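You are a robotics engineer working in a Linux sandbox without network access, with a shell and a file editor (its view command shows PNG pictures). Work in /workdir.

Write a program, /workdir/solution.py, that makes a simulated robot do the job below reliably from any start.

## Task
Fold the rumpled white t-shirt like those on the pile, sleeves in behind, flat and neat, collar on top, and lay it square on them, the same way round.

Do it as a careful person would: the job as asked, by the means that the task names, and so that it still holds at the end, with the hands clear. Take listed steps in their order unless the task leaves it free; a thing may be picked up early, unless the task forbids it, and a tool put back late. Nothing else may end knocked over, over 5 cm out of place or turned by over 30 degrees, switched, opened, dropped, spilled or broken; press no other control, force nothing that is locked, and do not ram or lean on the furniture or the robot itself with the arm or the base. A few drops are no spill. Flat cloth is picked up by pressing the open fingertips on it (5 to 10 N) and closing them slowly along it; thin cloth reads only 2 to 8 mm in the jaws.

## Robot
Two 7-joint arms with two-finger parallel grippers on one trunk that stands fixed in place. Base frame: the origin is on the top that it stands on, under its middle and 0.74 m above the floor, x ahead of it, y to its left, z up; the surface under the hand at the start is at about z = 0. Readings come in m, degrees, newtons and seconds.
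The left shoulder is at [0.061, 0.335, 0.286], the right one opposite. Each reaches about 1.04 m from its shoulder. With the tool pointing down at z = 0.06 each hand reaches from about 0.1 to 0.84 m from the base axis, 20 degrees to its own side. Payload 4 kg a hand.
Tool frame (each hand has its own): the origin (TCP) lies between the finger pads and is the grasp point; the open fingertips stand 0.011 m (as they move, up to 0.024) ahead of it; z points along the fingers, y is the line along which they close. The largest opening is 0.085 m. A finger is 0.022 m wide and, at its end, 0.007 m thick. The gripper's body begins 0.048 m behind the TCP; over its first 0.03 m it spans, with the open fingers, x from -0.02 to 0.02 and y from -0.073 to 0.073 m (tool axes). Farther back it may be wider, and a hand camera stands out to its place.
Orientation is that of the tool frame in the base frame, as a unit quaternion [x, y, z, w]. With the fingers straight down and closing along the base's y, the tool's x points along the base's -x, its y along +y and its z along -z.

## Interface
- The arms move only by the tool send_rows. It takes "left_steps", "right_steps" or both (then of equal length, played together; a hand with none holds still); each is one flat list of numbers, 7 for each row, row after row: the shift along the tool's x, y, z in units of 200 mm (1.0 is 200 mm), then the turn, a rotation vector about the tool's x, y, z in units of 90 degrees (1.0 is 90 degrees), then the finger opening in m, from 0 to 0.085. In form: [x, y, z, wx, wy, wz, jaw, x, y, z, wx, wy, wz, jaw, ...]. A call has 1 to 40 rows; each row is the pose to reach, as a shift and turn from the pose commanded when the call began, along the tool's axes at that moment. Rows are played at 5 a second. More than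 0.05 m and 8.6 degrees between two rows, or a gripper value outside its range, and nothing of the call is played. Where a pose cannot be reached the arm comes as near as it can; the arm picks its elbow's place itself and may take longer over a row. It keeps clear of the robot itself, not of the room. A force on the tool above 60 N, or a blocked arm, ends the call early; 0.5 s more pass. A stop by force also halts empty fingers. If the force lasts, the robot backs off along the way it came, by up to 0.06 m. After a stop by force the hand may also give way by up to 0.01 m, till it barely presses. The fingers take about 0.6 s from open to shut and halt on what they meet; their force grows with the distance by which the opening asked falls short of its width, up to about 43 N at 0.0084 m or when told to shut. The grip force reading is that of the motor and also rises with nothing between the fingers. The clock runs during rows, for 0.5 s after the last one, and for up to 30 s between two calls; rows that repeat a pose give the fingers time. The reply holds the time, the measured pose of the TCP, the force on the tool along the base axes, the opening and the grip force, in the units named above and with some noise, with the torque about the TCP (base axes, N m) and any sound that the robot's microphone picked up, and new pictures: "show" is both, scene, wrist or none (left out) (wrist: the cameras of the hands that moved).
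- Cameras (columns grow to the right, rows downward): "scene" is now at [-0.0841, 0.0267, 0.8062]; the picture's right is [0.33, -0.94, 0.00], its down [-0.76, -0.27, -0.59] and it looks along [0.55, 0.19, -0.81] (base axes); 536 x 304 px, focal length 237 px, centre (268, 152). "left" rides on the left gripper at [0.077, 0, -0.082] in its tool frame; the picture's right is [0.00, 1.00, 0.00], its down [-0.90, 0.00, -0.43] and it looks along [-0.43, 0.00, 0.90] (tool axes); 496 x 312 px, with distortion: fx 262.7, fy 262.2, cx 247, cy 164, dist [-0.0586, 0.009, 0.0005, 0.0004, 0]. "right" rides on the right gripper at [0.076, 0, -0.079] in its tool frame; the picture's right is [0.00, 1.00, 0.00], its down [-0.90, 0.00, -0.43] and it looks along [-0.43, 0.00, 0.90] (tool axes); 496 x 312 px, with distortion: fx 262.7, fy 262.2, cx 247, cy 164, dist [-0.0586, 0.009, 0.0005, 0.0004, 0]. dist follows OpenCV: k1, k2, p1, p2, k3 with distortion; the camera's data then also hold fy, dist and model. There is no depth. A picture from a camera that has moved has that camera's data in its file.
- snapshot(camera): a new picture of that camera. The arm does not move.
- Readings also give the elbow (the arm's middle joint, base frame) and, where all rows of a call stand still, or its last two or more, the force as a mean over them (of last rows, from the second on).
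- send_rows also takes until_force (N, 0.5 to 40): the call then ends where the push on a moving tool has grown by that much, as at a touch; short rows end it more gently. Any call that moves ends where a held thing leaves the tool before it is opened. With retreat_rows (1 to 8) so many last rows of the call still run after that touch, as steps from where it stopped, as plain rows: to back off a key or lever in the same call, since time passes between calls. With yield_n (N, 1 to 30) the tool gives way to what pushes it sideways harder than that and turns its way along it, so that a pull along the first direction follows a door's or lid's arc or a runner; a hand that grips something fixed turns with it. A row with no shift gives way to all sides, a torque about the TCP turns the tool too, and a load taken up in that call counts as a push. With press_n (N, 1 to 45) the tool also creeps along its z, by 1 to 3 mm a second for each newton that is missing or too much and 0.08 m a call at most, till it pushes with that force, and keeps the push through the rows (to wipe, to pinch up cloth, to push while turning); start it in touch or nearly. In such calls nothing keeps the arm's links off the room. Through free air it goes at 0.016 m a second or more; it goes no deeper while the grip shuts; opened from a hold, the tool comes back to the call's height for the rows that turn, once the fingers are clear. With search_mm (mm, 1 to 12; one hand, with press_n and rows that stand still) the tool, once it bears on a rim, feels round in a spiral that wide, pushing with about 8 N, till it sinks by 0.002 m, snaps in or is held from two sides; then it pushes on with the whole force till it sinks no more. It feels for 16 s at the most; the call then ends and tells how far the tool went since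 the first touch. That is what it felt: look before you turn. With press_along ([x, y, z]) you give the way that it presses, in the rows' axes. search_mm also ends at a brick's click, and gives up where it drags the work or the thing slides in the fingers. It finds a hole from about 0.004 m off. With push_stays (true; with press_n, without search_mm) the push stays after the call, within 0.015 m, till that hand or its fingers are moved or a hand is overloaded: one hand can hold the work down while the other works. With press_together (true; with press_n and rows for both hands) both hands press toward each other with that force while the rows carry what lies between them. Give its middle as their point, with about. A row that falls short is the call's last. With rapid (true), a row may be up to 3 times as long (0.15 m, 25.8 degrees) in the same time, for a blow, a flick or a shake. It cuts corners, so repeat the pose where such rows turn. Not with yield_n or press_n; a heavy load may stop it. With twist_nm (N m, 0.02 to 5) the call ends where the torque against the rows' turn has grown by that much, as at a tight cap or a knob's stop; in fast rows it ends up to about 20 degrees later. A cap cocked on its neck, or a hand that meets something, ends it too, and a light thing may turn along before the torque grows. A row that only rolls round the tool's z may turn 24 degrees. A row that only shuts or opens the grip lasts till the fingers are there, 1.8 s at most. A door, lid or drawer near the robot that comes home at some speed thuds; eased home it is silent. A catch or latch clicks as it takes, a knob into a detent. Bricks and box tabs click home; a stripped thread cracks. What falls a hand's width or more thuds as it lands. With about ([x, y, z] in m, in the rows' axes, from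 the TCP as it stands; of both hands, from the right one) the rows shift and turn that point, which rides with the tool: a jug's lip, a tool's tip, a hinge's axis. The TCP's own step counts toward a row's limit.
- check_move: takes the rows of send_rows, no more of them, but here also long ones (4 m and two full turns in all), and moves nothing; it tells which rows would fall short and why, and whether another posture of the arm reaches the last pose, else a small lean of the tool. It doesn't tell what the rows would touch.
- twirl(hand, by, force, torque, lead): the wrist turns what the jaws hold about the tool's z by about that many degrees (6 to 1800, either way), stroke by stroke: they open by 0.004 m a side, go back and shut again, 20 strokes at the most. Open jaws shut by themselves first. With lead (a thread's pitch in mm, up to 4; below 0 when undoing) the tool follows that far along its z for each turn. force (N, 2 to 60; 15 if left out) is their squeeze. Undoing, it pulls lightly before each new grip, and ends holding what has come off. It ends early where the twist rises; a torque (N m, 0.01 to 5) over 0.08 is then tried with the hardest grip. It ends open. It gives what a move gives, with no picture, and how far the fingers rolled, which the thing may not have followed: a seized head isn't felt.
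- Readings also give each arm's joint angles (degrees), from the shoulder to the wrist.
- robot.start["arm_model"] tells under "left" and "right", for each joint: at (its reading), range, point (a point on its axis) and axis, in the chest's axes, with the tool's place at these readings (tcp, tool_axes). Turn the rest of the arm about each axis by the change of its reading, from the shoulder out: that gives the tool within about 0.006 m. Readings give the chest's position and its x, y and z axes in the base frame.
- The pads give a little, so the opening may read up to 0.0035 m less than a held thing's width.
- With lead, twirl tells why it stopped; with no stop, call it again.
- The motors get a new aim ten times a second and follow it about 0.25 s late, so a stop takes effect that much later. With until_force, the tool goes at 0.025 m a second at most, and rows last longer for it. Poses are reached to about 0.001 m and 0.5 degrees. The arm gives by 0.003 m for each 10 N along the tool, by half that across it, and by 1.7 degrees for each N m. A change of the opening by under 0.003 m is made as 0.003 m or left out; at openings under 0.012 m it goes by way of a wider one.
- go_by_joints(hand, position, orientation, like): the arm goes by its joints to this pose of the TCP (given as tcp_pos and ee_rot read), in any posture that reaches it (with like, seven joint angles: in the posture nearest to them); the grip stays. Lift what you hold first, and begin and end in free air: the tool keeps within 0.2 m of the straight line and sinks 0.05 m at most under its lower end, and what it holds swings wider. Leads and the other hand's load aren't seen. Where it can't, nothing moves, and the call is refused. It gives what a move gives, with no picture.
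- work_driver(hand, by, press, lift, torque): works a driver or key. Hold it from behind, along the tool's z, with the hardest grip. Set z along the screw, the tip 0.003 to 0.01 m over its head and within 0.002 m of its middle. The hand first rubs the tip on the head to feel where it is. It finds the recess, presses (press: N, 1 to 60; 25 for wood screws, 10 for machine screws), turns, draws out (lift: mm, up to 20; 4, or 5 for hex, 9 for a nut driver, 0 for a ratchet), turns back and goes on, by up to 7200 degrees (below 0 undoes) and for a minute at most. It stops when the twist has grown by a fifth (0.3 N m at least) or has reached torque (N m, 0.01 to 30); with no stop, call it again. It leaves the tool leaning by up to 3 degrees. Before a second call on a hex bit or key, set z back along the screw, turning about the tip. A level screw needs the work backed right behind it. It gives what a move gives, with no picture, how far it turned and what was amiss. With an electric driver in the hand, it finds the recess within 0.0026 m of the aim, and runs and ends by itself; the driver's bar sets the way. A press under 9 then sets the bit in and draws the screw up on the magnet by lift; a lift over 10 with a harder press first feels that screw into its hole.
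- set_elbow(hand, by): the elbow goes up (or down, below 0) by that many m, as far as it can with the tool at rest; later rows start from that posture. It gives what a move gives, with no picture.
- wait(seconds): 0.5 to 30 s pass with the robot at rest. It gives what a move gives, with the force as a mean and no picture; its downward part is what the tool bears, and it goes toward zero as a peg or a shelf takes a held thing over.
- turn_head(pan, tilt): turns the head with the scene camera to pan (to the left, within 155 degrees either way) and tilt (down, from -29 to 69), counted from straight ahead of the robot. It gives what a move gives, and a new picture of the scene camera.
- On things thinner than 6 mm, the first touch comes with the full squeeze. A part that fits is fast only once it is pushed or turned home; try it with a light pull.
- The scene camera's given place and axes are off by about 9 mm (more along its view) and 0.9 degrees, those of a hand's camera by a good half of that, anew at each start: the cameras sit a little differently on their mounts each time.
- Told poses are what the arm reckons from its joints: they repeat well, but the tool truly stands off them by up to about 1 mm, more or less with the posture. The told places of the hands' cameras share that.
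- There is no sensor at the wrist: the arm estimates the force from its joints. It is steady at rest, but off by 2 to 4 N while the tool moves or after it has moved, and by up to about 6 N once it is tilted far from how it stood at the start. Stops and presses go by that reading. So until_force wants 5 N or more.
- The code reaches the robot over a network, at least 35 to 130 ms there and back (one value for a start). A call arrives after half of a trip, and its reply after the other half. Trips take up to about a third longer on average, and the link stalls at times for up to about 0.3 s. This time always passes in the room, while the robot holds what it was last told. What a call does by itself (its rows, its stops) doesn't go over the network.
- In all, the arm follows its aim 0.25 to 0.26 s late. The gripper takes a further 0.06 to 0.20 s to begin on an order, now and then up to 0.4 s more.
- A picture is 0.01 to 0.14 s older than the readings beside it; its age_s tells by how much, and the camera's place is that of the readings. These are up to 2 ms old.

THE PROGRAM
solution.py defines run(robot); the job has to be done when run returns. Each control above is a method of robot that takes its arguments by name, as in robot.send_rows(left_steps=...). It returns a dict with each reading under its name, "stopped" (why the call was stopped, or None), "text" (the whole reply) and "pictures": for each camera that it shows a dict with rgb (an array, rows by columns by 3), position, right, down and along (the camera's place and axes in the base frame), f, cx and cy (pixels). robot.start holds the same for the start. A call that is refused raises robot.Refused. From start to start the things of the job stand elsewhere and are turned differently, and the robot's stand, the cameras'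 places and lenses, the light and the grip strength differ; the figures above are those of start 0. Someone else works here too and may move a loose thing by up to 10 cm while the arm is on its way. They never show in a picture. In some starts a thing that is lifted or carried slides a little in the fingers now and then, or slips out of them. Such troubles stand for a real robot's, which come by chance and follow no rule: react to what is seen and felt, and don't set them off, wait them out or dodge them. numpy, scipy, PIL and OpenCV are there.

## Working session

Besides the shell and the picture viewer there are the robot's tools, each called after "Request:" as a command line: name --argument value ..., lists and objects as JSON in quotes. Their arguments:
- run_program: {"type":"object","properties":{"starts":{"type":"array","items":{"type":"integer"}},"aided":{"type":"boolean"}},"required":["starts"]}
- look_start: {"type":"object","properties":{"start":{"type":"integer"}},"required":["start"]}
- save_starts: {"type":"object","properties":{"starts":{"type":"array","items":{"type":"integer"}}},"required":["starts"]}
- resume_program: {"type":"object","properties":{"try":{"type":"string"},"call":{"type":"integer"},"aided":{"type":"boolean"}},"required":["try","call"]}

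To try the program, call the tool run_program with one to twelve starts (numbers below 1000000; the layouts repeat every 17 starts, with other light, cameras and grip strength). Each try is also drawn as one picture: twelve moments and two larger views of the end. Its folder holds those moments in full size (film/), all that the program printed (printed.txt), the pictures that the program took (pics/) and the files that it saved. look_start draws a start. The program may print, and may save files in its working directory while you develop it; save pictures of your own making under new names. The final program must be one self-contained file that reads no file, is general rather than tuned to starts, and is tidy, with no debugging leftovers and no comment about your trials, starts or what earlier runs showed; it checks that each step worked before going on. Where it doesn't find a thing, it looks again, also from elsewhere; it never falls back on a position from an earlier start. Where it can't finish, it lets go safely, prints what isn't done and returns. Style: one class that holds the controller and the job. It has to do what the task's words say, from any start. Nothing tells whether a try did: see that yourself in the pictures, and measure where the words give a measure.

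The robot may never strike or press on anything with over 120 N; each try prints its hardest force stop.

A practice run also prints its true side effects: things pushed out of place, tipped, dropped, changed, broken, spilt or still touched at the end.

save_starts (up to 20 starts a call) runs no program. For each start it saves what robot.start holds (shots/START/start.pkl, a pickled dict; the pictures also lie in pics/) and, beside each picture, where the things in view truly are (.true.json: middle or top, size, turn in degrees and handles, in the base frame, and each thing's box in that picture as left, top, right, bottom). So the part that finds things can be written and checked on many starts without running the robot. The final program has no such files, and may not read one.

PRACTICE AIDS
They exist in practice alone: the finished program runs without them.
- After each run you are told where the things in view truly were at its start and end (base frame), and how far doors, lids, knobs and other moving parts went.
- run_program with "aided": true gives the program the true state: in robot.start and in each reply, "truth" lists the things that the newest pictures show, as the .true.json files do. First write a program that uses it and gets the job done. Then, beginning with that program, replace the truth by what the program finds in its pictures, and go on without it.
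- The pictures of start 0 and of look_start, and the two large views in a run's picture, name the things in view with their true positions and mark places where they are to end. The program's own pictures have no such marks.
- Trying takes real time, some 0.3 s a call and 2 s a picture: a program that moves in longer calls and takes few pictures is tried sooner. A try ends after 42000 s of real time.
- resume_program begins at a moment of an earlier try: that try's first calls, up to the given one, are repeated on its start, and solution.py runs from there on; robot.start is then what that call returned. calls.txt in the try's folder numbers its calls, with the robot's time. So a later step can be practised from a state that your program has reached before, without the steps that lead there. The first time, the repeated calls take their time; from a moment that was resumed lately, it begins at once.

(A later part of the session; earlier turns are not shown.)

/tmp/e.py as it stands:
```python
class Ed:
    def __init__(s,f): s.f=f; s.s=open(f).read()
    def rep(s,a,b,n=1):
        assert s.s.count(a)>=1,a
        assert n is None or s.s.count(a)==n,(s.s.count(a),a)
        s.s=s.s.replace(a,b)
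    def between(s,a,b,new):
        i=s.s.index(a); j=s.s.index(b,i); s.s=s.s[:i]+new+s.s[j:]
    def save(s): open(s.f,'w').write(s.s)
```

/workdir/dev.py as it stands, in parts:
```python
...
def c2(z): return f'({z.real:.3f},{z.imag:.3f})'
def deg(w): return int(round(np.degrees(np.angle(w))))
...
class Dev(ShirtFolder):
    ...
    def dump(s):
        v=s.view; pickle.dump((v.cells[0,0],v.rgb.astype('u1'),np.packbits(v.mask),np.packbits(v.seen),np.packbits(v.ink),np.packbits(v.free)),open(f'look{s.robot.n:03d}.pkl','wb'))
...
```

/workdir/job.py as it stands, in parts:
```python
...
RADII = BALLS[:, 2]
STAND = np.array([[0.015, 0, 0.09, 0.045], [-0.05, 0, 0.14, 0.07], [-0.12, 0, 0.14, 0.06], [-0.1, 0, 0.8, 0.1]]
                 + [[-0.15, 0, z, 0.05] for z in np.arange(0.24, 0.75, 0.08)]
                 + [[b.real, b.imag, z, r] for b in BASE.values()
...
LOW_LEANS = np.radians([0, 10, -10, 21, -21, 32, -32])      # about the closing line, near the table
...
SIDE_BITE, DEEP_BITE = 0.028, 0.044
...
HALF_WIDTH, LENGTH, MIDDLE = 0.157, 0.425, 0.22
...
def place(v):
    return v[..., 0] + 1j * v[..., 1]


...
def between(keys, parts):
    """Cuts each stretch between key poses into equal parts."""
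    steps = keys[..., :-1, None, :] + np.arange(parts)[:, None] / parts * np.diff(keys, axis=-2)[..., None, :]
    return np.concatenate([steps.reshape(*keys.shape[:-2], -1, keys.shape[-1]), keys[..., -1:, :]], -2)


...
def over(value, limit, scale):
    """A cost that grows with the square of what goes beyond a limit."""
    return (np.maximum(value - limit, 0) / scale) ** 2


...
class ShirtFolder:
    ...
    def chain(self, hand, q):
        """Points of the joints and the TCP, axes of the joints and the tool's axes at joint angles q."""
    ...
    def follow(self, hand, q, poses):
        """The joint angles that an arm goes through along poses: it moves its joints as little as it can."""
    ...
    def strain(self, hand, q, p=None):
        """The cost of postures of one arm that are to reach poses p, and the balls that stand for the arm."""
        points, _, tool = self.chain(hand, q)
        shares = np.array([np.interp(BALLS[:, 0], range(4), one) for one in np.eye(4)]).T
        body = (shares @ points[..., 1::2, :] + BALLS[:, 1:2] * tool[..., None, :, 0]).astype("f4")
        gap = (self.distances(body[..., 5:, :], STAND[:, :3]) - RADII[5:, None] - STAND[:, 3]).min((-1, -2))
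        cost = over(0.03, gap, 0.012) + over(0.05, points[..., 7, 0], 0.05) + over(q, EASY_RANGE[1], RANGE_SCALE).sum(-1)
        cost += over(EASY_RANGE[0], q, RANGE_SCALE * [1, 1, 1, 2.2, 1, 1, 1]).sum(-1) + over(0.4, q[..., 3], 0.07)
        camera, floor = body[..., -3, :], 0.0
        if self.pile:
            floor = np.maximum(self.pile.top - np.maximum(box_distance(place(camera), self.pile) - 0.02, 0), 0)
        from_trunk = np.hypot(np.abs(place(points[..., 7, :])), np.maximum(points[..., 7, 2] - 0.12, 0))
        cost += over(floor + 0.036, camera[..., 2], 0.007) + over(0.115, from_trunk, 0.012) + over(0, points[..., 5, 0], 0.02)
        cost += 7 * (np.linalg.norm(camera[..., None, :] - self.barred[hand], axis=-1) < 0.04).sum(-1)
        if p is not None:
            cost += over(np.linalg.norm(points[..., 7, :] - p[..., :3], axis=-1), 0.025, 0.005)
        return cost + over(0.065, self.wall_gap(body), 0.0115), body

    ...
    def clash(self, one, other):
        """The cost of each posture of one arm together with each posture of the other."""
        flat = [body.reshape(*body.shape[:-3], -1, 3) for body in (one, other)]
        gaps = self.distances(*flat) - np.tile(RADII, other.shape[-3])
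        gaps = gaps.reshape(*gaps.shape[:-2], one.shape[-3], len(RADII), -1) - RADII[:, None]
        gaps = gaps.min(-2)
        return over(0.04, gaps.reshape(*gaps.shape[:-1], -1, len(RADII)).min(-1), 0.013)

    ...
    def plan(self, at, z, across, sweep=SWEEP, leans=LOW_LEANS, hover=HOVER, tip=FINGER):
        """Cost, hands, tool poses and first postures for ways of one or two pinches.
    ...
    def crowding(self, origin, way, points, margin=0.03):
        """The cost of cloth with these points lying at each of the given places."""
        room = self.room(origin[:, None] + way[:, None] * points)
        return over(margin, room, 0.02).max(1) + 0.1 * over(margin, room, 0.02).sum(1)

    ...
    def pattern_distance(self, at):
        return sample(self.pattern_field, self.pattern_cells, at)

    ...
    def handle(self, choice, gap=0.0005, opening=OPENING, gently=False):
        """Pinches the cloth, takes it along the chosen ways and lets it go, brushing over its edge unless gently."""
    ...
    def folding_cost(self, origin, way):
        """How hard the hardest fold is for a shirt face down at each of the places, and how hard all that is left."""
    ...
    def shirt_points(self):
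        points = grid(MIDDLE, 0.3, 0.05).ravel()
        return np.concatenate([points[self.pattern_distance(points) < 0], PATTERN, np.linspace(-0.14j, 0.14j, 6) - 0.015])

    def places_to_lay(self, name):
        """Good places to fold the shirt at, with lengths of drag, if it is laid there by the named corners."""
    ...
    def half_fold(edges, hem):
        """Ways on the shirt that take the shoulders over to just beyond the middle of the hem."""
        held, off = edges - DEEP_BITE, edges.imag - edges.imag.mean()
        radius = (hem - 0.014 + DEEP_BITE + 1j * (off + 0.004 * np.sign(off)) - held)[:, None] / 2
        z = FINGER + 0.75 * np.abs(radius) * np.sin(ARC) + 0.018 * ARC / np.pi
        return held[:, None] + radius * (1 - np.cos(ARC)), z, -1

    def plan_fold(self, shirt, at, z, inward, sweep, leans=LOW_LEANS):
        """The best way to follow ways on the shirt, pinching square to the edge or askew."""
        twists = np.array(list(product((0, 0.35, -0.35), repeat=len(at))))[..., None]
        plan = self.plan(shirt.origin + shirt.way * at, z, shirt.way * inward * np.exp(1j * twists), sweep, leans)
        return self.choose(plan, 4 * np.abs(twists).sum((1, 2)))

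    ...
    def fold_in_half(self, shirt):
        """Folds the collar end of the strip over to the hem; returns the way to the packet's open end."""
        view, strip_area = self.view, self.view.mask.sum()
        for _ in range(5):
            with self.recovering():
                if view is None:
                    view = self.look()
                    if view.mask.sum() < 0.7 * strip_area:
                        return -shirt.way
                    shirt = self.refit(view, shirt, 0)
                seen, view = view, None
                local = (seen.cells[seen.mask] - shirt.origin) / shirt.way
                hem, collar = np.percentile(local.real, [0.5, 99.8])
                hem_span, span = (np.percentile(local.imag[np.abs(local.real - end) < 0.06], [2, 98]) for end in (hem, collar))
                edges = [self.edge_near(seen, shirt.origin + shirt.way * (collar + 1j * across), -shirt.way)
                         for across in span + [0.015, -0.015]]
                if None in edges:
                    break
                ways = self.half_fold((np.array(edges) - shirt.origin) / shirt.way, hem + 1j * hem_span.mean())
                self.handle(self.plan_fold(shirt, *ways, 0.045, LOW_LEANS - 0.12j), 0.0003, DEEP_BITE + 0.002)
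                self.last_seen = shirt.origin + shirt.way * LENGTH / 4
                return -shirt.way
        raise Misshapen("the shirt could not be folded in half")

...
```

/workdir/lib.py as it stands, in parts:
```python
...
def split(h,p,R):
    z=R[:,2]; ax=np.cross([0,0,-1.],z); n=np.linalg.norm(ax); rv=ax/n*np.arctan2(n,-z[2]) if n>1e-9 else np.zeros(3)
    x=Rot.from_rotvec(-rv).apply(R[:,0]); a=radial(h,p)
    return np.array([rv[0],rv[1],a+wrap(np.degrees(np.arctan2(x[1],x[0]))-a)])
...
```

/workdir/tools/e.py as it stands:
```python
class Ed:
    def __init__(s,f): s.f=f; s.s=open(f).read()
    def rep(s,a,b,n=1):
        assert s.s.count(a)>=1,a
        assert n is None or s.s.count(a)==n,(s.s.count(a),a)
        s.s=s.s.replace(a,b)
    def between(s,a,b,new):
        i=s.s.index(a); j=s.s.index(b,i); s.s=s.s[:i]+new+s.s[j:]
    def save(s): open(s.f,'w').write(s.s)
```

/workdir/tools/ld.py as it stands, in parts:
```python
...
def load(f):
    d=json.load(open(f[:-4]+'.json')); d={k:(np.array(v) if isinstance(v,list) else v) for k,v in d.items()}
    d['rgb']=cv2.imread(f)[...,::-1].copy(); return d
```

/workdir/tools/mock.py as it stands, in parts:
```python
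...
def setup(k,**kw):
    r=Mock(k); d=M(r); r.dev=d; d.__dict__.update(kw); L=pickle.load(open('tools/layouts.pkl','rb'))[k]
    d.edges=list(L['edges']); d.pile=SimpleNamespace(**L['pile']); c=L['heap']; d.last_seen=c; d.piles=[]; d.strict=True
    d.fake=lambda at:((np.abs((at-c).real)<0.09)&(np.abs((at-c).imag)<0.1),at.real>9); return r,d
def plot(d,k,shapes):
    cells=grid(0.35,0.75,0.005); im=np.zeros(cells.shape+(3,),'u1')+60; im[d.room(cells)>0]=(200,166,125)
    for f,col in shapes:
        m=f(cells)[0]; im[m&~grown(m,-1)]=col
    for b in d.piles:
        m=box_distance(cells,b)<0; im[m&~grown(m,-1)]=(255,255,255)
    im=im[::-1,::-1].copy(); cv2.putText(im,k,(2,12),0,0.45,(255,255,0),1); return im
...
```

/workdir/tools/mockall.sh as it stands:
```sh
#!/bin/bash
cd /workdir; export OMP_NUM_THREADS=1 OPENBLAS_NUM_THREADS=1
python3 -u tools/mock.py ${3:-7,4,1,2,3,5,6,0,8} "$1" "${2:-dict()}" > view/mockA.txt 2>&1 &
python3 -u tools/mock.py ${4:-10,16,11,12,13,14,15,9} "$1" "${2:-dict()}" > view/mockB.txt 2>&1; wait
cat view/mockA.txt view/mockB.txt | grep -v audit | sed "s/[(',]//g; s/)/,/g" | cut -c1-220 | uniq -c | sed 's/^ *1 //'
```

```bash
cd /workdir && timeout 570 tools/mockall.sh "[('D',1)]" "dict(MODE='end')" 7,4,1,2,3,5,6,0,8 10,16,11,12,13,14,15,9
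```

```text
costs [_out 0.5, n_up 3.3, down 4.5, ides 2.1, _out 1.3, n_up 3.3, down 4.5, ides 2.1,]
== 7 D 1 cpu 106 sim 639 active 84 carries 8 max 18.5
      9    trying again: the arms have no clear way there
   not good enough: the sides do not stay folded
     19    trying again: the arms have no clear way there
   not good enough: the sides do not stay folded
     36    trying again: the arms have no clear way there
   not done: the shirt could not be spread out flat
costs [_out 1.8, n_up 9.2, down 9.7, down 1.0, ides 1.6, ides 4.7, half 2.6, arry 4.9,]
== 4 D 1 cpu 43 sim 269 active 78 carries 8 max 8.6
costs [_out 0.1, n_up 0.4, down 1.6, down 2.8, ides 1.3, ides 0.3, half 3.0, PUSH 2.9, PUSH 0.4, arry 2.6, PUSH 1.6,]
== 1 D 1 cpu 54 sim 366 active 82 carries 8 max 4.6
costs [_out 0.2, n_up 0.2, down 3.2, down 2.3, ides 0.3, ides 0.1, half 1.8, PUSH 0.0, arry 2.1, PUSH 1.6,]
== 2 D 1 cpu 50 sim 314 active 79 carries 8 max 3.7
costs [_out 0.1, n_up 0.3, down 0.6, down 0.7, ides 0.0, ides 0.0, half 1.5, PUSH 4.4, arry 2.8, PUSH 5.6,]
== 3 D 1 cpu 55 sim 359 active 75 carries 8 max 5.2
costs [_out 0.3, n_up 0.2, down 2.6, down 4.1, ides 0.0, ides 1.9, half 3.9, arry 7.0,]
== 5 D 1 cpu 43 sim 303 active 75 carries 8 max 11.7
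costs [_out 0.5, n_up 2.5, down 4.3, ides 2.1, ides 0.0, half 3.8, PUSH 0.0, arry 3.0, PUSH 1.6,]
== 6 D 1 cpu 45 sim 346 active 67 carries 7 max 11.6
costs [_out 0.2, n_up 0.4, down 3.1, down 5.0, ides 0.3, ides 1.2, half 1.7, PUSH 0.0, PUSH 0.0, arry 2.1, PUSH 1.6, PUSH 1.7,]
== 0 D 1 cpu 55 sim 400 active 81 carries 8 max 5.6
costs [_out 0.3, n_up 0.6, down 6.8, down 1.5, ides 1.8, ides 4.4, half 2.5, arry 5.0,]
== 8 D 1 cpu 46 sim 256 active 76 carries 8 max 7.7
costs [_out 1.8, n_up 10.4, down 8.6, down 2.2, ides 1.6, ides 4.7, half 2.6, arry 4.9,]
== 10 D 1 cpu 38 sim 253 active 76 carries 8 max 7.7
costs [_out 0.4, n_up 5.3, down 10.1, down 1.9, ides 1.6, ides 4.6, half 2.6, arry 5.0,]
== 16 D 1 cpu 37 sim 256 active 77 carries 8 max 7.5
costs [_out 0.2, n_up 0.3, down 3.2, down 2.1, ides 0.3, ides 0.1, half 1.8, PUSH 0.0, arry 2.1, PUSH 1.6,]
== 11 D 1 cpu 46 sim 324 active 78 carries 8 max 6.1
costs [_out 0.2, n_up 0.1, down 6.4, down 7.9, down 5.5, down 7.9, ides 0.0, ides 3.0, half 4.4, arry 7.4, arry 1.9,]
== 12 D 1 cpu 89 sim 405 active 108 carries 11 max 7.6
costs [_out 0.3, n_up 7.0, down 10.1, ides 0.3, ides 0.0, half 2.8, PUSH 0.0, PUSH 0.0, arry 2.8, PUSH 1.8, PUSH 1.6,]
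== 13 D 1 cpu 47 sim 331 active 69 carries 7 max 11.5
costs [_out 0.3, n_up 7.3, down 2.4, down 5.3, ides 0.7, ides 5.3, half 13.3, half 13.3, half 13.3, half 13.7, half 13.8, _out 1.5, n_up 0.6, down 2.4, down 5.3, ides 0.7, ides 5.3, half 13.3, half 13.3, half 13.8, half 
== 14 D 1 cpu 132 sim 1219 active 186 carries 34 max 9.5
      5    trying again: the arms cannot do that there
   not good enough: the shirt could not be folded in half
      5    trying again: the arms cannot do that there
   not good enough: the shirt could not be folded in half
      5    trying again: the arms cannot do that there
   not good enough: the shirt could not be folded in half
               ~~~~~~~~~~~~~~~~~~~~~~~^^^^^^^^^^^^^^^^^^^^^^^^^^^^^^^^^^^^^^^^^^^^^^^^^^^^^^^^^^^^^^^^^^^^^
                                       orientation=Rotation.from_matrixtool,.as_quat,.tolist,,
                                       ^^^^^^^^^^^^^^^^^^^^^^^^^^^^^^^^^^^^^^^^^^^^^^^^^^^^^^^^^^
  File "/workdir/dev.py" line 40 in f
    if s.dev.budget and n[time_s]>s.dev.budget or time.time,-s.dev.t0>s.dev.real_budget: raise TimeoutError
                                                                                            ^^^^^^^^^^^^^^^^^^
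TimeoutError
      2 
```

```bash
cd /workdir && grep -v '^     \|^\[' view/mock7D1.txt | head -40 | cut -c1-200; grep -n -B14 'no clear way' view/mock7D1.txt | head -24 | cut -c1-200; echo ======; grep -v '^     \|^\[' view/mock14D1.txt | head -44 | cut -c1-220; tail -5 view/mockB.txt
```

```text
   audit ['travel', 'shoot_from', 'watch']: left 2.0@0 right 0.3@0 clash 0.0@0 of 25
LOOK (0.338,0.494) area 0.036 cut 0
flat m0.37 e11.9 shainf (0.272,0.787) -55
crease m0.60 e4.5 [1.57 0.02]
pairs 
HANDLE draw_out cost 0.5 total -1.9 {'left': ['(0.405,0.424)', 0, '(0.133,-0.047)', -92, 0]}
   audit ['travel', 'approach', 'handle']: left 0.0@0 right 7.9@24 clash 0.0@0 of 25
   audit ['travel', 'approach', 'handle']: left 0.0@0 right 7.9@0 clash 0.0@0 of 25
   audit ['approach', 'handle', 'draw_out']: left 0.0@0 right 7.9@0 clash 0.0@0 of 1
   audit ['go', 'pinch', 'handle']: left 0.0@0 right 7.9@0 clash 0.0@0 of 11
   audit ['handle', 'draw_out', 'spread_out']: left 0.0@36 right 7.9@0 clash 0.7@29 of 40
   audit ['travel', 'shoot_from', 'watch']: left 0.0@0 right 7.9@0 clash 0.0@7 of 25
   audit ['travel', 'shoot_from', 'watch']: left 0.0@0 right 7.9@0 clash 0.0@0 of 25
   audit ['travel', 'shoot_from', 'watch']: left 0.0@0 right 7.9@0 clash 0.0@0 of 25
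   audit ['travel', 'shoot_from', 'watch']: left 1.7@23 right 0.0@0 clash 0.2@22 of 25
LOOK (0.315,0.058) area 0.060 cut 0
HANDLE open_up cost 3.3 total 5.0 {'right': ['(0.134,-0.037)', 0, '(0.354,-0.059)', 23, 0], 'left': ['(0.494,0.157)', 0, '(0.604,0.266)', 23, 0]}
   audit ['travel', 'approach', 'handle']: left 1.8@1 right 0.0@0 clash 0.0@0 of 25
   audit ['go', 'pinch', 'handle']: left 0.0@0 right 5.9@4 clash 0.0@0 of 12
   audit ['handle', 'open_up', 'spread_out']: left 0.0@0 right 3.3@7 clash 0.0@0 of 34
   audit ['travel', 'shoot_from', 'watch']: left 0.0@0 right 7.8@24 clash 0.0@0 of 25
   audit ['travel', 'shoot_from', 'watch']: left 0.0@0 right 7.8@0 clash 0.0@0 of 25
   audit ['travel', 'shoot_from', 'watch']: left 0.0@0 right 7.8@0 clash 0.0@0 of 25
   audit ['shoot_from', 'watch', 'look']: left 0.0@0 right 7.8@0 clash 0.0@0 of 1
LOOK (0.379,0.166) area 0.104 cut 0
flat m0.75 e5.4 shainf (0.634,0.144) 180
crease m0.99 e0.8 [2.49 0.09]
pairs shoulders-up
laid by shoulders drag 0.13 cost 4.5 best folding place cost 16.35
HANDLE lay_face_down cost 4.5 total 26.4 {'right': ['(0.275,0.017)', 10, '(0.072,0.130)', -142, 0], 'left': ['(0.276,0.262)', 21, '(0.231,-0.078)', -142, 10]}
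   audit ['travel', 'approach', 'handle']: left 0.0@0 right 7.8@0 clash 0.0@0 of 25
   audit ['travel', 'approach', 'handle']: left 0.0@0 right 7.8@0 clash 0.0@0 of 25
   audit ['go', 'pinch', 'handle']: left 5.6@3 right 0.0@0 clash 0.0@0 of 11
   audit ['handle', 'spread_out', 'fold_and_stack']: left 0.5@0 right 0.7@6 clash 1.7@33 of 49
   audit ['travel', 'shoot_from', 'watch']: left 0.0@0 right 7.8@24 clash 0.0@0 of 25
   audit ['travel', 'shoot_from', 'watch']: left 0.0@0 right 7.8@0 clash 0.0@0 of 25
   audit ['travel', 'shoot_from', 'watch']: left 0.0@0 right 7.8@0 clash 0.0@0 of 25
   audit ['shoot_from', 'watch', 'look']: left 0.0@0 right 7.8@0 clash 0.0@0 of 1
   audit ['travel', 'shoot_from', 'watch']: left 0.0@0 right 7.8@0 clash 0.0@0 of 25
   audit ['travel', 'shoot_from', 'watch']: left 0.0@0 right 7.8@0 clash 0.0@0 of 25
161-     r [0.067, 0.221, 0.125] F[0.0, 0.0, 0.0] w0.03 g30 q[100, 38, 0, 93, 28, 43, 96]
162-   audit ['go', 'pinch', 'handle']: left 0.0@0 right 5.1@1 clash 0.0@0 of 11
163-[57] t=175.3 real=0 11 move<go<pinch<handle
164-     l [0.347, 0.321, 0.026] F[0.0, 0.0, 0.0] w0.0 g30 q[-6, 35, -3, 128, -8, 26, -24]
165-     r [0.071, 0.224, 0.026] F[0.0, 0.0, 0.0] w0.0 g30 q[90, 49, -6, 90, 22, 39, 105]
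166-[58] t=178.7 real=0 14 move<handle<fold_sides<fold_and_stack
167-     l [0.395, 0.246, 0.125] F[0.0, 0.0, 0.0] w0.03 g30 q[20, 21, 8, 121, -4, 39, -44]
168-     r [0.2, 0.021, 0.125] F[0.0, 0.0, 0.0] w0.03 g30 q[54, 25, -19, 114, 12, 42, 135]
169-[59] t=181.8 real=0 go_by_joints travel<shoot_from<watch<look
170-     l [0.408, 0.422, 0.3] F[0.0, 0.0, 0.0] w0.03 g30 q[-15, 8, 0, 99, 0, 73, 0]
171-[60] t=189.0 real=0 go_by_joints travel<shoot_from<watch<look
172-     r [0.294, 0.159, 0.469] F[0.0, 0.0, 0.0] w0.03 g30 q[64, 31, 0, 34, 0, 108, 0]
173-[61] t=189.8 real=0 1 move<shoot_from<watch<look
174-     r [0.294, 0.159, 0.469] F[0.0, 0.0, 0.0] w0.085 g30 q[64, 31, 0, 34, 0, 108, 0]
175:trying again: the arms have no clear way there
176-[62] t=190.8 real=0 2 move<let_go<recovering<fold_sides
177-     l [0.408, 0.422, 0.3] F[0.0, 0.0, 0.0] w0.05 g30 q[-15, 8, 0, 99, 0, 73, 0]
178-[63] t=191.8 real=0 2 move<let_go<recovering<fold_sides
179-     r [0.294, 0.159, 0.469] F[0.0, 0.0, 0.0] w0.085 g30 q[64, 31, 0, 34, 0, 108, 0]
180-[64] t=192.6 real=0 1 move<shoot_from<watch<look
181-     r [0.294, 0.159, 0.469] F[0.0, 0.0, 0.0] w0.085 g30 q[64, 31, 0, 34, 0, 108, 0]
182:trying again: the arms have no clear way there
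183-[65] t=193.6 real=0 2 move<let_go<recovering<fold_sides
184-     l [0.408, 0.422, 0.3] F[0.0, 0.0, 0.0] w0.05 g30 q[-15, 8, 0, 99, 0, 73, 0]
======
LOOK (0.327,0.343) area 0.036 cut 0
flat m0.33 e11.4 shainf (0.630,0.268) 146
crease m0.47 e4.5 [1.57 0.02]
pairs 
HANDLE draw_out cost 0.3 total -2.0 {'left': ['(0.394,0.414)', 0, '(0.360,-0.125)', -147, 0]}
   audit ['travel', 'approach', 'handle']: left 0.0@0 right 1.6@24 clash 0.0@0 of 25
   audit ['travel', 'approach', 'handle']: left 0.0@0 right 1.6@0 clash 0.0@0 of 25
   audit ['approach', 'handle', 'draw_out']: left 0.0@0 right 1.6@0 clash 0.0@0 of 1
   audit ['go', 'pinch', 'handle']: left 0.0@0 right 1.6@0 clash 0.0@0 of 11
   audit ['handle', 'draw_out', 'spread_out']: left 0.0@13 right 1.6@0 clash 0.0@0 of 38
   audit ['travel', 'shoot_from', 'watch']: left 0.3@4 right 1.6@0 clash 0.0@0 of 25
   audit ['travel', 'shoot_from', 'watch']: left 0.0@0 right 1.6@0 clash 0.0@0 of 25
   audit ['travel', 'shoot_from', 'watch']: left 0.0@0 right 1.6@24 clash 0.0@0 of 25
   audit ['travel', 'shoot_from', 'watch']: left 0.0@0 right 1.6@0 clash 0.0@0 of 25
   audit ['travel', 'shoot_from', 'watch']: left 3.7@24 right 1.6@0 clash 0.0@0 of 25
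   audit ['shoot_from', 'watch', 'look']: left 3.7@0 right 1.6@0 clash 0.0@0 of 1
LOOK (0.361,0.085) area 0.060 cut 0
HANDLE open_up cost 7.3 total 8.3 {'right': ['(0.360,-0.117)', 0, '(0.370,-0.088)', -37, 0], 'left': ['(0.357,0.290)', 0, '(0.618,0.235)', -37, 0]}
   audit ['travel', 'approach', 'handle']: left 3.7@0 right 1.6@0 clash 0.0@0 of 25
   audit ['travel', 'approach', 'handle']: left 0.0@0 right 1.6@0 clash 0.0@0 of 25
   audit ['handle', 'open_up', 'spread_out']: left 0.0@0 right 9.5@11 clash 0.0@0 of 37
   audit ['travel', 'shoot_from', 'watch']: left 0.0@0 right 1.6@24 clash 0.0@0 of 25
   audit ['travel', 'shoot_from', 'watch']: left 0.0@0 right 1.6@0 clash 0.0@0 of 25
   audit ['travel', 'shoot_from', 'watch']: left 0.0@0 right 1.6@0 clash 0.0@0 of 25
   audit ['shoot_from', 'watch', 'look']: left 0.0@0 right 1.6@0 clash 0.0@0 of 1
LOOK (0.394,0.136) area 0.104 cut 0
flat m0.74 e5.4 shainf (0.649,0.114) 180
crease m0.99 e0.8 [2.49 0.09]
pairs shoulders-up
laid by shoulders drag 0.13 cost 2.4 best folding place cost 8.05
HANDLE lay_face_down cost 2.4 total 18.9 {'right': ['(0.290,-0.009)', 0, '(0.072,0.134)', -134, 0], 'left': ['(0.291,0.237)', 10, '(0.254,-0.048)', -134, 0]}
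   audit ['travel', 'approach', 'handle']: left 0.0@24 right 1.6@0 clash 0.0@0 of 25
   audit ['travel', 'approach', 'handle']: left 0.0@0 right 1.6@0 clash 0.0@0 of 25
   audit ['go', 'pinch', 'handle']: left 3.5@3 right 0.0@0 clash 0.0@0 of 11
   audit ['travel', 'shoot_from', 'watch']: left 0.0@0 right 1.6@24 clash 0.0@0 of 25
   audit ['travel', 'shoot_from', 'watch']: left 0.0@0 right 1.6@0 clash 0.0@0 of 25
   audit ['shoot_from', 'watch', 'look']: left 0.0@0 right 1.6@0 clash 0.0@0 of 1
   audit ['travel', 'shoot_from', 'watch']: left 0.0@0 right 1.6@0 clash 0.0@0 of 25
   audit ['travel', 'shoot_from', 'watch']: left 0.0@0 right 1.6@0 clash 0.0@0 of 25
LOOK (0.271,0.142) area 0.139 cut 0
flat m1.00 e0.9 ple0.0 cor0.0 end0.0 pla0.1 (0.426,0.285) -137
crease m1.00 e0.9 [4.44 0.21]
pairs hem-down
laid by hem drag 0.13 cost 5.3 best folding place cost 8.05
    if s.dev.budget and n['time_s']>s.dev.budget or time.time()-s.dev.t0>s.dev.real_budget: raise TimeoutError
                                                                                            ^^^^^^^^^^^^^^^^^^
TimeoutError
```

```bash
cd /workdir && cat tools/refused.py | head -30; python3 tools/refused.py 2>&1 | cut -c1-200 | tail -30; grep 'HANDLE\|^flat\|laid by' view/mock14D1.txt | head -16 | cut -c1-200
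```

```text
import sys,re; sys.path[:0]=['/workdir/tools']
from rp import *
np.set_printoptions(linewidth=200,suppress=True)
run=sys.argv[1]
for d in sorted(glob.glob(f'runs/{run}_*')):
    k=int(d.split('start')[1]); L=open(d+'/log.txt').read().split('\n'); q={h:None for h in HANDS}; last=None; pend=[]
    for i,l in enumerate(L):
        m=re.match(r'     ([lr]) .*? q(\[.*?\])',l)
        if m:
            h={'l':'left','r':'right'}[m[1]]; new=eval(m[2])
            if 'go_by' in L[i-1] and any(p==h for p in pend): print('      then',h,q[h],'->',new,'other',q[OTHER[h]],L[i-1].split()[4][7:30]); pend=[]
            q[h]=new
        if 'REFUSED' in l:
            h=re.search(r'the (\w+) hand',L[i+1])[1]; key=(h,tuple(np.round(np.array((q['left'] or [0])+(q['right'] or [0]))/5)))
            ctx=[x for x in L[max(0,i-3):i] if x.startswith(('HANDLE','   audit'))]
            if key!=last: print(k,'REF',h,q[h],'other',q[OTHER[h]],[c[:90] for c in ctx][-1:])
            last=key; pend=[h]
Traceback (most recent call last):
  File "/workdir/tools/refused.py", line 4, in <module>
    run=sys.argv[1]
        ~~~~~~~~^^^
IndexError: list index out of range
flat m0.33 e11.4 shainf (0.630,0.268) 146
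HANDLE draw_out cost 0.3 total -2.0 {'left': ['(0.394,0.414)', 0, '(0.360,-0.125)', -147, 0]}
HANDLE open_up cost 7.3 total 8.3 {'right': ['(0.360,-0.117)', 0, '(0.370,-0.088)', -37, 0], 'left': ['(0.357,0.290)', 0, '(0.618,0.235)', -37, 0]}
flat m0.74 e5.4 shainf (0.649,0.114) 180
laid by shoulders drag 0.13 cost 2.4 best folding place cost 8.05
HANDLE lay_face_down cost 2.4 total 18.9 {'right': ['(0.290,-0.009)', 0, '(0.072,0.134)', -134, 0], 'left': ['(0.291,0.237)', 10, '(0.254,-0.048)', -134, 0]}
flat m1.00 e0.9 ple0.0 cor0.0 end0.0 pla0.1 (0.426,0.285) -137
laid by hem drag 0.13 cost 5.3 best folding place cost 8.05
HANDLE lay_face_down cost 5.3 total 14.3 {'right': ['(0.495,0.165)', 0, '(0.245,-0.011)', -125, 0], 'left': ['(0.314,0.360)', 10, '(0.516,0.025)', -125, 10]}
flat m1.00 e1.1 ple0.0 cor0.0 end0.0 pla0.3 (0.383,-0.025) 95
HANDLE fold_sides cost 0.7 total 0.7 {'right': ['(0.509,0.017)', 0, '(0.441,0.011)', 0, 0], 'left': ['(0.563,0.297)', 0, '(0.343,0.287)', 0, 10]}
HANDLE fold_sides cost 5.3 total 5.3 {'right': ['(0.253,-0.010)', 10, '(0.317,0.000)', 0, 0], 'left': ['(0.151,0.248)', 32, '(0.364,0.293)', 0, 0]}
HANDLE fold_in_half cost 13.3 total 114.7 {'left': ['(0.419,0.356)', 12, '(0.458,0.017)', 0, 6], 'right': ['(0.272,0.340)', 12, '(0.299,0.001)', 0, 12]}
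HANDLE fold_in_half cost 13.3 total 113.9 {'left': ['(0.419,0.354)', 12, '(0.458,0.017)', 0, 6], 'right': ['(0.272,0.341)', 12, '(0.299,0.001)', 0, 12]}
HANDLE fold_in_half cost 13.3 total 112.5 {'left': ['(0.419,0.354)', 12, '(0.458,0.017)', 0, 6], 'right': ['(0.272,0.341)', 12, '(0.299,0.001)', 0, 12]}
HANDLE fold_in_half cost 13.7 total 110.2 {'left': ['(0.416,0.357)', 12, '(0.459,0.017)', 0, 6], 'right': ['(0.272,0.341)', 12, '(0.299,0.001)', 0, 12]}
```

```bash
cd /workdir && cat > /tmp/t.py <<'EOF'
import sys; sys.path[:0]=['/workdir','/workdir/tools']
from mock import *
np.set_printoptions(precision=2,suppress=True,linewidth=200)
r,d=setup(14)
sh=SimpleNamespace(origin=0.383-0.025j,way=np.exp(1j*np.radians(95)))
for name,edges in (('model',LENGTH+np.array([1j,-1j])*0.0735),('real',0.417+np.array([1j,-1j])*0.0735)):
  at,z,ac=d.half_fold(edges,0)
  for leans in (LOW_LEANS,LOW_LEANS-0.12j):
    for sw in (0.02,0.045):
        a=d.plan(sh.origin+sh.way*at[None][:,:,[0,2,-1]],z[...,[0,2,-1]],sh.way*ac,sw,leans).cost
        ch=d.plan_fold(sh,at,z,ac,sw,leans)
        print(name,leans[0],sw,a,ch.cost.round(1),ch.index)
Q=[d.follow(h,q,between(p,6)) for h,q,p in zip(ch.hands,ch.postures,ch.poses)]
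(a,A),(b,B)=(d.strain(h,q) for h,q in zip(ch.hands,Q)); print(ch.hands); print(a,b,d.clash(A[:,None],B[:,None])[:,0,0],sep='\n'); print(ch.poses); print(np.degrees(Q[0][::6]).round(),np.degrees(Q[1][::6]).round())
EOF
python3 /tmp/t.py; grep -n REFUSED runs/0[12]*/log.txt | cut -c1-60,130-260 | awk -F: '!s[$1]++' | tail -20
```

```text
model 0.0 0.02 [5.19] 3.0 3
model 0.0 0.045 [5.58] 3.2 3
model -0.12j 0.02 [49.12] 13.6 3
model -0.12j 0.045 [49.13] 13.6 3
real 0.0 0.02 [4.59] 2.6 3
real 0.0 0.045 [5.01] 2.8 3
real -0.12j 0.02 [29.65] 13.2 3
real -0.12j 0.045 [29.65] 13.2 3
['right' 'left']
[0.8  0.47 0.27 0.15 0.08 0.04 0.18 0.01 0.01 0.01 0.02 0.04 0.08 0.   0.   0.   0.   0.   0.   0.   0.   0.   0.   0.   0.   0.   0.   0.   0.   0.   0.   0.   0.   0.   0.   0.   0.   0.   0.
 0.   0.   0.   0.  ]
[0. 0. 0. 0. 0. 0. 0. 0. 0. 0. 0. 0. 0. 0. 0. 0. 0. 0. 0. 0. 0. 0. 0. 0. 0. 0. 0. 0. 0. 0. 0. 0. 0. 0. 0. 0. 0. 0. 0. 0. 0. 0. 0.]
[ 9.51  8.48 10.82 13.53 15.37 16.05 15.5  11.79  7.53  3.61  3.42  3.78  4.14  3.    2.06  1.26  0.65  0.24  0.03  0.01  0.    0.    0.    0.    0.    0.    0.    0.    0.    0.    0.    0.    0.
  0.    0.    0.    0.    0.    0.    0.    0.    0.    0.  ]
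[[[ 0.27  0.34  0.12  0.44  0.21 -0.03  0.  ]
  [ 0.27  0.34  0.02  0.44  0.21 -0.03  0.  ]
  [ 0.28  0.29  0.12  0.44  0.05 -0.11  0.  ]
  [ 0.29  0.17  0.16  0.44  0.21 -0.03  0.  ]
  [ 0.29  0.05  0.13  0.44  0.21 -0.03  0.  ]
  [ 0.3  -0.    0.04  0.44  0.21 -0.03  0.  ]
  [ 0.3  -0.05  0.05  0.44  0.21 -0.03  0.  ]
  [ 0.3  -0.05  0.12  0.44  0.21 -0.03  0.  ]]

 [[ 0.42  0.36  0.12  0.09  0.18 -0.1   0.  ]
  [ 0.42  0.36  0.02  0.09  0.18 -0.1   0.  ]
  [ 0.43  0.31  0.12  0.09  0.01 -0.12  0.  ]
  [ 0.44  0.19  0.16  0.09  0.01 -0.12  0.  ]
  [ 0.45  0.06  0.13  0.09  0.01 -0.12  0.  ]
  [ 0.46  0.01  0.04  0.09  0.01 -0.12  0.  ]
  [ 0.46 -0.03  0.05  0.09  0.01 -0.12  0.  ]
  [ 0.46 -0.03  0.12  0.09  0.01 -0.12  0.  ]]]
[[ 78.  66.  -0.  29.  12.  84. -54.]
 [ 78.  71.   0.  37.  12.  72. -56.]
 [ 72.  64.  -4.  35.   8.  87. -49.]
 [ 72.  38.  -1.  81.  15.  60. -55.]
 [ 66.  29.   0. 106.  17.  43. -54.]
 [ 66.  36.   5. 119.  22.  24. -57.]
 [ 63.  32.   6. 125.  24.  20. -56.]
 [ 60.  21.   1. 121.  20.  34. -49.]] [[-27.  19. -20. 127.  -2.  25.   6.]
 [-21.  35. -14. 132.   1.   4.   4.]
 [-13.  24. -14. 117.  -2.  38.  -3.]
 [  5.  23. -15. 109.  -1.  46. -22.]
 [ 21.  32. -13. 101.   2.  44. -39.]
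 [ 28.  44. -11.  98.   4.  34. -44.]
 [ 33.  45. -10.  91.   3.  39. -47.]
 [ 32.  39. -11.  88.   2.  49. -47.]]
runs/011_start21/log.txt:158:  REFUSED go_by_joints it found
runs/011_start23/log.txt:123:  REFUSED go_by_joints it found
runs/011_start27/log.txt:115:  REFUSED go_by_joints it found
runs/011_start33/log.txt:62:  REFUSED go_by_joints it found 
runs/014_start46/log.txt:317:  REFUSED go_by_joints it found
runs/014_start49/log.txt:158:  REFUSED go_by_joints it found
runs/017_start51/log.txt:108:  REFUSED go_by_joints it found
runs/017_start52/log.txt:58:  REFUSED go_by_joints it found 
runs/017_start53/log.txt:62:  REFUSED go_by_joints it found 
runs/017_start59/log.txt:47:  REFUSED go_by_joints it found 
runs/017_start60/log.txt:113:  REFUSED go_by_joints it found
runs/017_start61/log.txt:177:  REFUSED go_by_joints it found
runs/017_start64/log.txt:8:  REFUSED go_by_joints it found n
runs/019_start241/log.txt:481:  REFUSED go_by_joints it foun0.  0.]
runs/019_start85/log.txt:112:  REFUSED go_by_joints it found. -0.]
runs/019_start86/log.txt:800:  REFUSED go_by_joints it found. -0.]
runs/019_start94/log.txt:111:  REFUSED go_by_joints it found. -0.]
runs/019_start99/log.txt:10:  REFUSED go_by_joints it found  -0.]
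runs/020_start258/log.txt:533:  REFUSED go_by_joints it foun0.  0.]
runs/020_start260/log.txt:321:  REFUSED go_by_joints it foun 117.   69.   23. -107.]
```

```bash
cd /workdir && cat > /tmp/t2.py <<'EOF'
import sys,re,glob; sys.path[:0]=['/workdir','/workdir/tools']
from mock import *
np.set_printoptions(precision=2,suppress=True,linewidth=200)
r,d=setup(14); seen=set()
for f in sorted(glob.glob('runs/019_*/log.txt')+glob.glob('runs/020_*/log.txt')):
    L=open(f).read().split('\n'); q={}
    for i,l in enumerate(L):
        m=re.match(r'     ([lr]) .*? q(\[.*?\])',l)
        if m: q[{'l':'left','r':'right'}[m[1]]]=eval(m[2])
        if 'REFUSED' in l:
            h=re.search(r'the (\w+) hand',L[i+1])[1]; like=np.array([float(x) for x in l[l.rindex('[')+1:-1].split()])
            key=(f,h,tuple(like//10))
            if key in seen: continue
            seen.add(key); P,_,T=d.chain(h,np.radians(like)); c,b=d.strain(h,np.radians(like))
            print(f[5:17],h,like,'wrist',P[5],'tcp',P[7],'cam',b[-3],'cost',c.round(1),'from',q.get(h),'other',q.get(OTHER[h]))
EOF
python3 /tmp/t2.py; sed -n 140,160p view/mock7D1.txt | cut -c1-170
```

```text
019_start241 right [90. 29. -0. 92. -0. 40.  0.] wrist [0.06 0.14 0.49] tcp [0.06 0.24 0.2 ] cam [0.06 0.28 0.32] cost 45.9 from [17, 8, 2, 125, 0, 47, 1] other [-76, 27, -1, 72, 1, 81, -1]
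019_start85/ right [95.  8. -0. 99. -0. 73. -0.] wrist [0.03 0.03 0.61] tcp [0.03 0.03 0.3 ] cam [0.02 0.1  0.4 ] cost 1.0 from [81, 8, -4, 99, 1, 73, -1] other [37, -9, -2, 90, -1, 80, 1]
019_start85/ left [95.  8.  0. 99.  0. 73. -0.] wrist [ 0.03 -0.03  0.61] tcp [ 0.03 -0.03  0.3 ] cam [ 0.02 -0.1   0.4 ] cost 0.2 from [42, 8, -4, 124, 1, 48, -1] other [58, -2, 10, 84, 0, 79, 0]
019_start85/ right [105.   8.  -0.  99.  -0.  73.  -0.] wrist [-0.03  0.02  0.61] tcp [-0.03  0.02  0.3 ] cam [-0.05  0.09  0.4 ] cost 7.4 from [49, 10, 0, 68, 0, 89, 0] other [6, 8, 1, 124, -1, 48, 1]
019_start86/ right [95.  8. -0. 99. -0. 73. -0.] wrist [0.03 0.03 0.61] tcp [0.03 0.03 0.3 ] cam [0.02 0.1  0.4 ] cost 1.0 from [76, 8, 1, 99, 0, 73, 0] other [56, -3, 6, 85, 0, 79, 0]
019_start94/ right [95.  8. -0. 99. -0. 73. -0.] wrist [0.03 0.03 0.61] tcp [0.03 0.03 0.3 ] cam [0.02 0.1  0.4 ] cost 1.0 from [83, 8, -3, 99, 1, 73, -1] other [39, -8, 0, 90, 0, 80, 0]
019_start94/ right [105.   8.  -0.  99.  -0.  73.  -0.] wrist [-0.03  0.02  0.61] tcp [-0.03  0.02  0.3 ] cam [-0.05  0.09  0.4 ] cost 7.4 from [82, 8, -4, 99, 1, 73, -1] other [55, 17, -3, 62, 1, 82, -1]
019_start99/ right [95.  8. -0. 99. -0. 73. -0.] wrist [0.03 0.03 0.61] tcp [0.03 0.03 0.3 ] cam [0.02 0.1  0.4 ] cost 1.0 from None other None
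020_start258 right [91. 29. -0. 92. -0. 40.  0.] wrist [0.05 0.14 0.49] tcp [0.05 0.24 0.2 ] cam [0.05 0.28 0.32] cost 44.4 from [18, 8, 3, 125, -1, 47, 1] other [-75, 27, 0, 72, 0, 81, 0]
020_start260 left [ 103.   30.   -0.  117.   69.   23. -107.] wrist [-0.03 -0.04  0.39] tcp [ 0.06 -0.18  0.12] cam [ 0.06 -0.19  0.25] cost 1.9 from [82, 0, -4, 82, 0, 79, 0] other [-34, 27, 2, 73, -1, 81, 1]
[50] t=158.9 real=0 go_by_joints travel<shoot_from<watch<look
     l [0.388, 0.345, 0.466] F[0.0, 0.0, 0.0] w0.085 g30 q[-3, -4, 0, 82, 0, 92, 0]
[51] t=161.8 real=0 go_by_joints travel<shoot_from<watch<look
     r [0.413, 0.025, 0.3] F[0.0, 0.0, 0.0] w0.085 g30 q[45, 27, 0, 73, 0, 81, 0]
[52] t=162.6 real=0 1 move<shoot_from<watch<look
     l [0.388, 0.345, 0.466] F[0.0, 0.0, 0.0] w0.085 g30 q[-3, -4, 0, 82, 0, 92, 0]
LOOK (0.271,0.111) area 0.139 cut 0
flat m1.00 e1.0 ple0.0 cor0.0 end0.0 pla0.4 (0.444,0.232) -145
crease m1.00 e1.0 [4.44 0.21]
pairs hem-down
laid by hem drag 0.13 cost 9.4 best folding place cost 16.35
HANDLE fold_sides cost 2.1 total 2.1 {'left': ['(0.344,0.319)', 10, '(0.383,0.263)', 0, 0], 'right': ['(0.067,0.221)', 10, '(0.191,0.038)', 0, 0]}
   audit ['travel', 'approach', 'handle']: left 0.0@0 right 2.1@24 clash 0.0@0 of 25
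   audit ['travel', 'approach', 'handle']: left 0.0@0 right 2.1@0 clash 0.0@0 of 25
[53] t=168.0 real=0 go_by_joints travel<approach<handle<fold_sides
     r [0.067, 0.221, 0.125] F[0.0, 0.0, 0.0] w0.085 g30 q[100, 38, 0, 93, 28, 43, 96]
[54] t=171.7 real=0 go_by_joints travel<approach<handle<fold_sides
     l [0.344, 0.319, 0.125] F[0.0, 0.0, 0.0] w0.085 g30 q[2, 14, 0, 131, 0, 35, -37]
   audit ['approach', 'handle', 'fold_sides']: left 0.0@0 right 2.1@0 clash 0.0@0 of 1
[55] t=172.5 real=0 1 move<approach<handle<fold_sides
     l [0.344, 0.319, 0.125] F[0.0, 0.0, 0.0] w0.03 g30 q[2, 14, 0, 131, 0, 35, -37]
```

```bash
cd /workdir && cat > /tmp/ed3.py <<'EOF'
import sys; sys.path.insert(0,'/workdir/tools')
from e import Ed
e=Ed('/workdir/job.py')
e.rep(''' + over(0, points[..., 5, 0], 0.02)
''','''
        cost += over(0.16, np.abs(place(points[..., 5, :]) - MAST), 0.012)
''')
e.rep('''STAND = np.array(''','''MAST = -0.15
STAND = np.array(''')
e.rep('''[[-0.15, 0, z, 0.05] for''','''[[MAST, 0, z, 0.05] for''')
e.rep('''                self.handle(self.plan_fold(shirt, *ways, 0.045, LOW_LEANS - 0.12j), 0.0003, DEEP_BITE + 0.002)
''','''                tilted, upright = (self.plan_fold(shirt, *ways, 0.045, LOW_LEANS - tilt) for tilt in (0.12j, 0))
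                self.handle(tilted if tilted.total < upright.total + 4 else upright, opening=DEEP_BITE + 0.002)
''')
e.save()
EOF
python3 /tmp/ed3.py; cat > tools/places.py <<'EOF'
import sys; sys.path[:0]=['/workdir','/workdir/tools']
from mock import *
T=[]
for k in map(int,sys.argv[1].split(',')):
    r,d=setup(k); d.MODE=sys.argv[2]; t=time.time(); o,w,drag,c=d.places_to_lay('hem'); O,W,C=d.folding_places; i=C.argmin()
    hard,_=d.folding_cost(O[[i]],W[[i]]); crowd=d.crowding(O[[i]],W[[i]],d.shirt_points(),0.025)
    print(k,f'best {C[i]:.1f} hardest {hard[0]:.1f} crowd {crowd[0]:.1f} at {c2(O[i]+MIDDLE*W[i])} {deg(W[i])}; by hem {c[0]:.1f} {c2(o[0]+MIDDLE*w[0])} {deg(w[0])} drag {drag[0]} cpu {time.time()-t:.0f}')
    f=lambda o,w:(lambda at:(d.pattern_distance((at-o)/w)<0,))
    d.piles=[d.pile]; T.append(plot(d,str(k),[(f(O[i],W[i]),(0,0,255)),(f(o[0],w[0]),(255,0,0))]))
pickle.dump(T,open(f'/tmp/pl{sys.argv[3]}.pkl','wb'))
EOF
export OMP_NUM_THREADS=1 OPENBLAS_NUM_THREADS=1; (python3 tools/places.py 0,1,2,3,4,5,6,7,8 end a > /tmp/a.txt &  python3 tools/places.py 9,10,11,12,13,14,15,16 end b > /tmp/b.txt; wait); cat /tmp/a.txt /tmp/b.txt; python3 -c "
import pickle,cv2,numpy as np
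T=pickle.load(open('/tmp/pla.pkl','rb'))+pickle.load(open('/tmp/plb.pkl','rb')); T.append(T[0]*0)
cv2.imwrite('view/s.png',np.vstack([np.hstack(T[i:i+6]) for i in range(0,18,6)])[...,::-1])"
```

```text
0 best 4.6 hardest 1.9 crowd 0.0 at (0.335,0.085) 135; by hem 3.6 (0.386,0.129) 38 drag 0.065 cpu 16
1 best 4.7 hardest 2.9 crowd 0.0 at (0.349,0.036) -142; by hem 5.7 (0.414,0.086) 53 drag 0.065 cpu 14
2 best 2.5 hardest 1.3 crowd 0.0 at (0.380,0.115) 135; by hem 3.2 (0.386,0.114) 38 drag 0.065 cpu 15
3 best 2.6 hardest 1.4 crowd 0.1 at (0.394,-0.039) -142; by hem 3.3 (0.433,-0.134) -98 drag 0.065 cpu 14
4 best 14.8 hardest 6.7 crowd 0.5 at (0.277,-0.063) 60; by hem 27.1 (0.249,-0.034) 53 drag 0.065 cpu 11
5 best 12.3 hardest 3.2 crowd 0.0 at (0.341,-0.141) 38; by hem 13.9 (0.341,-0.189) -38 drag 0.065 cpu 14
6 best 9.1 hardest 5.4 crowd 0.0 at (0.341,0.189) 38; by hem 7.8 (0.341,0.189) 38 drag 0.065 cpu 13
7 best 14.5 hardest 6.5 crowd 0.1 at (0.245,0.155) -135; by hem 14.2 (0.259,0.111) -142 drag 0.065 cpu 12
8 best 14.0 hardest 5.3 crowd 1.1 at (0.309,-0.079) 53; by hem 25.9 (0.295,-0.065) 45 drag 0.065 cpu 13
9 best 4.2 hardest 1.7 crowd 0.0 at (0.335,0.085) 135; by hem 3.9 (0.386,0.129) 38 drag 0.065 cpu 15
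10 best 15.7 hardest 6.6 crowd 1.6 at (0.277,-0.063) 60; by hem 34.5 (0.234,-0.034) 53 drag 0.065 cpu 10
11 best 3.0 hardest 1.7 crowd 0.0 at (0.380,0.115) 135; by hem 2.8 (0.386,0.114) 38 drag 0.065 cpu 16
12 best 13.6 hardest 3.2 crowd 1.4 at (0.341,-0.141) 38; by hem 13.9 (0.310,-0.175) -45 drag 0.065 cpu 12
13 best 5.5 hardest 2.6 crowd 0.0 at (0.290,0.080) -135; by hem 4.9 (0.356,0.129) 38 drag 0.065 cpu 15
14 best 8.1 hardest 5.0 crowd 0.0 at (0.356,0.144) 38; by hem 6.8 (0.356,0.144) 38 drag 0.065 cpu 14
15 best 6.4 hardest 2.5 crowd 0.0 at (0.348,0.068) -150; by hem 6.2 (0.356,0.129) 38 drag 0.065 cpu 14
16 best 15.6 hardest 6.6 crowd 1.5 at (0.277,-0.063) 60; by hem 40.1 (0.289,-0.077) 75 drag 0.065 cpu 11
```

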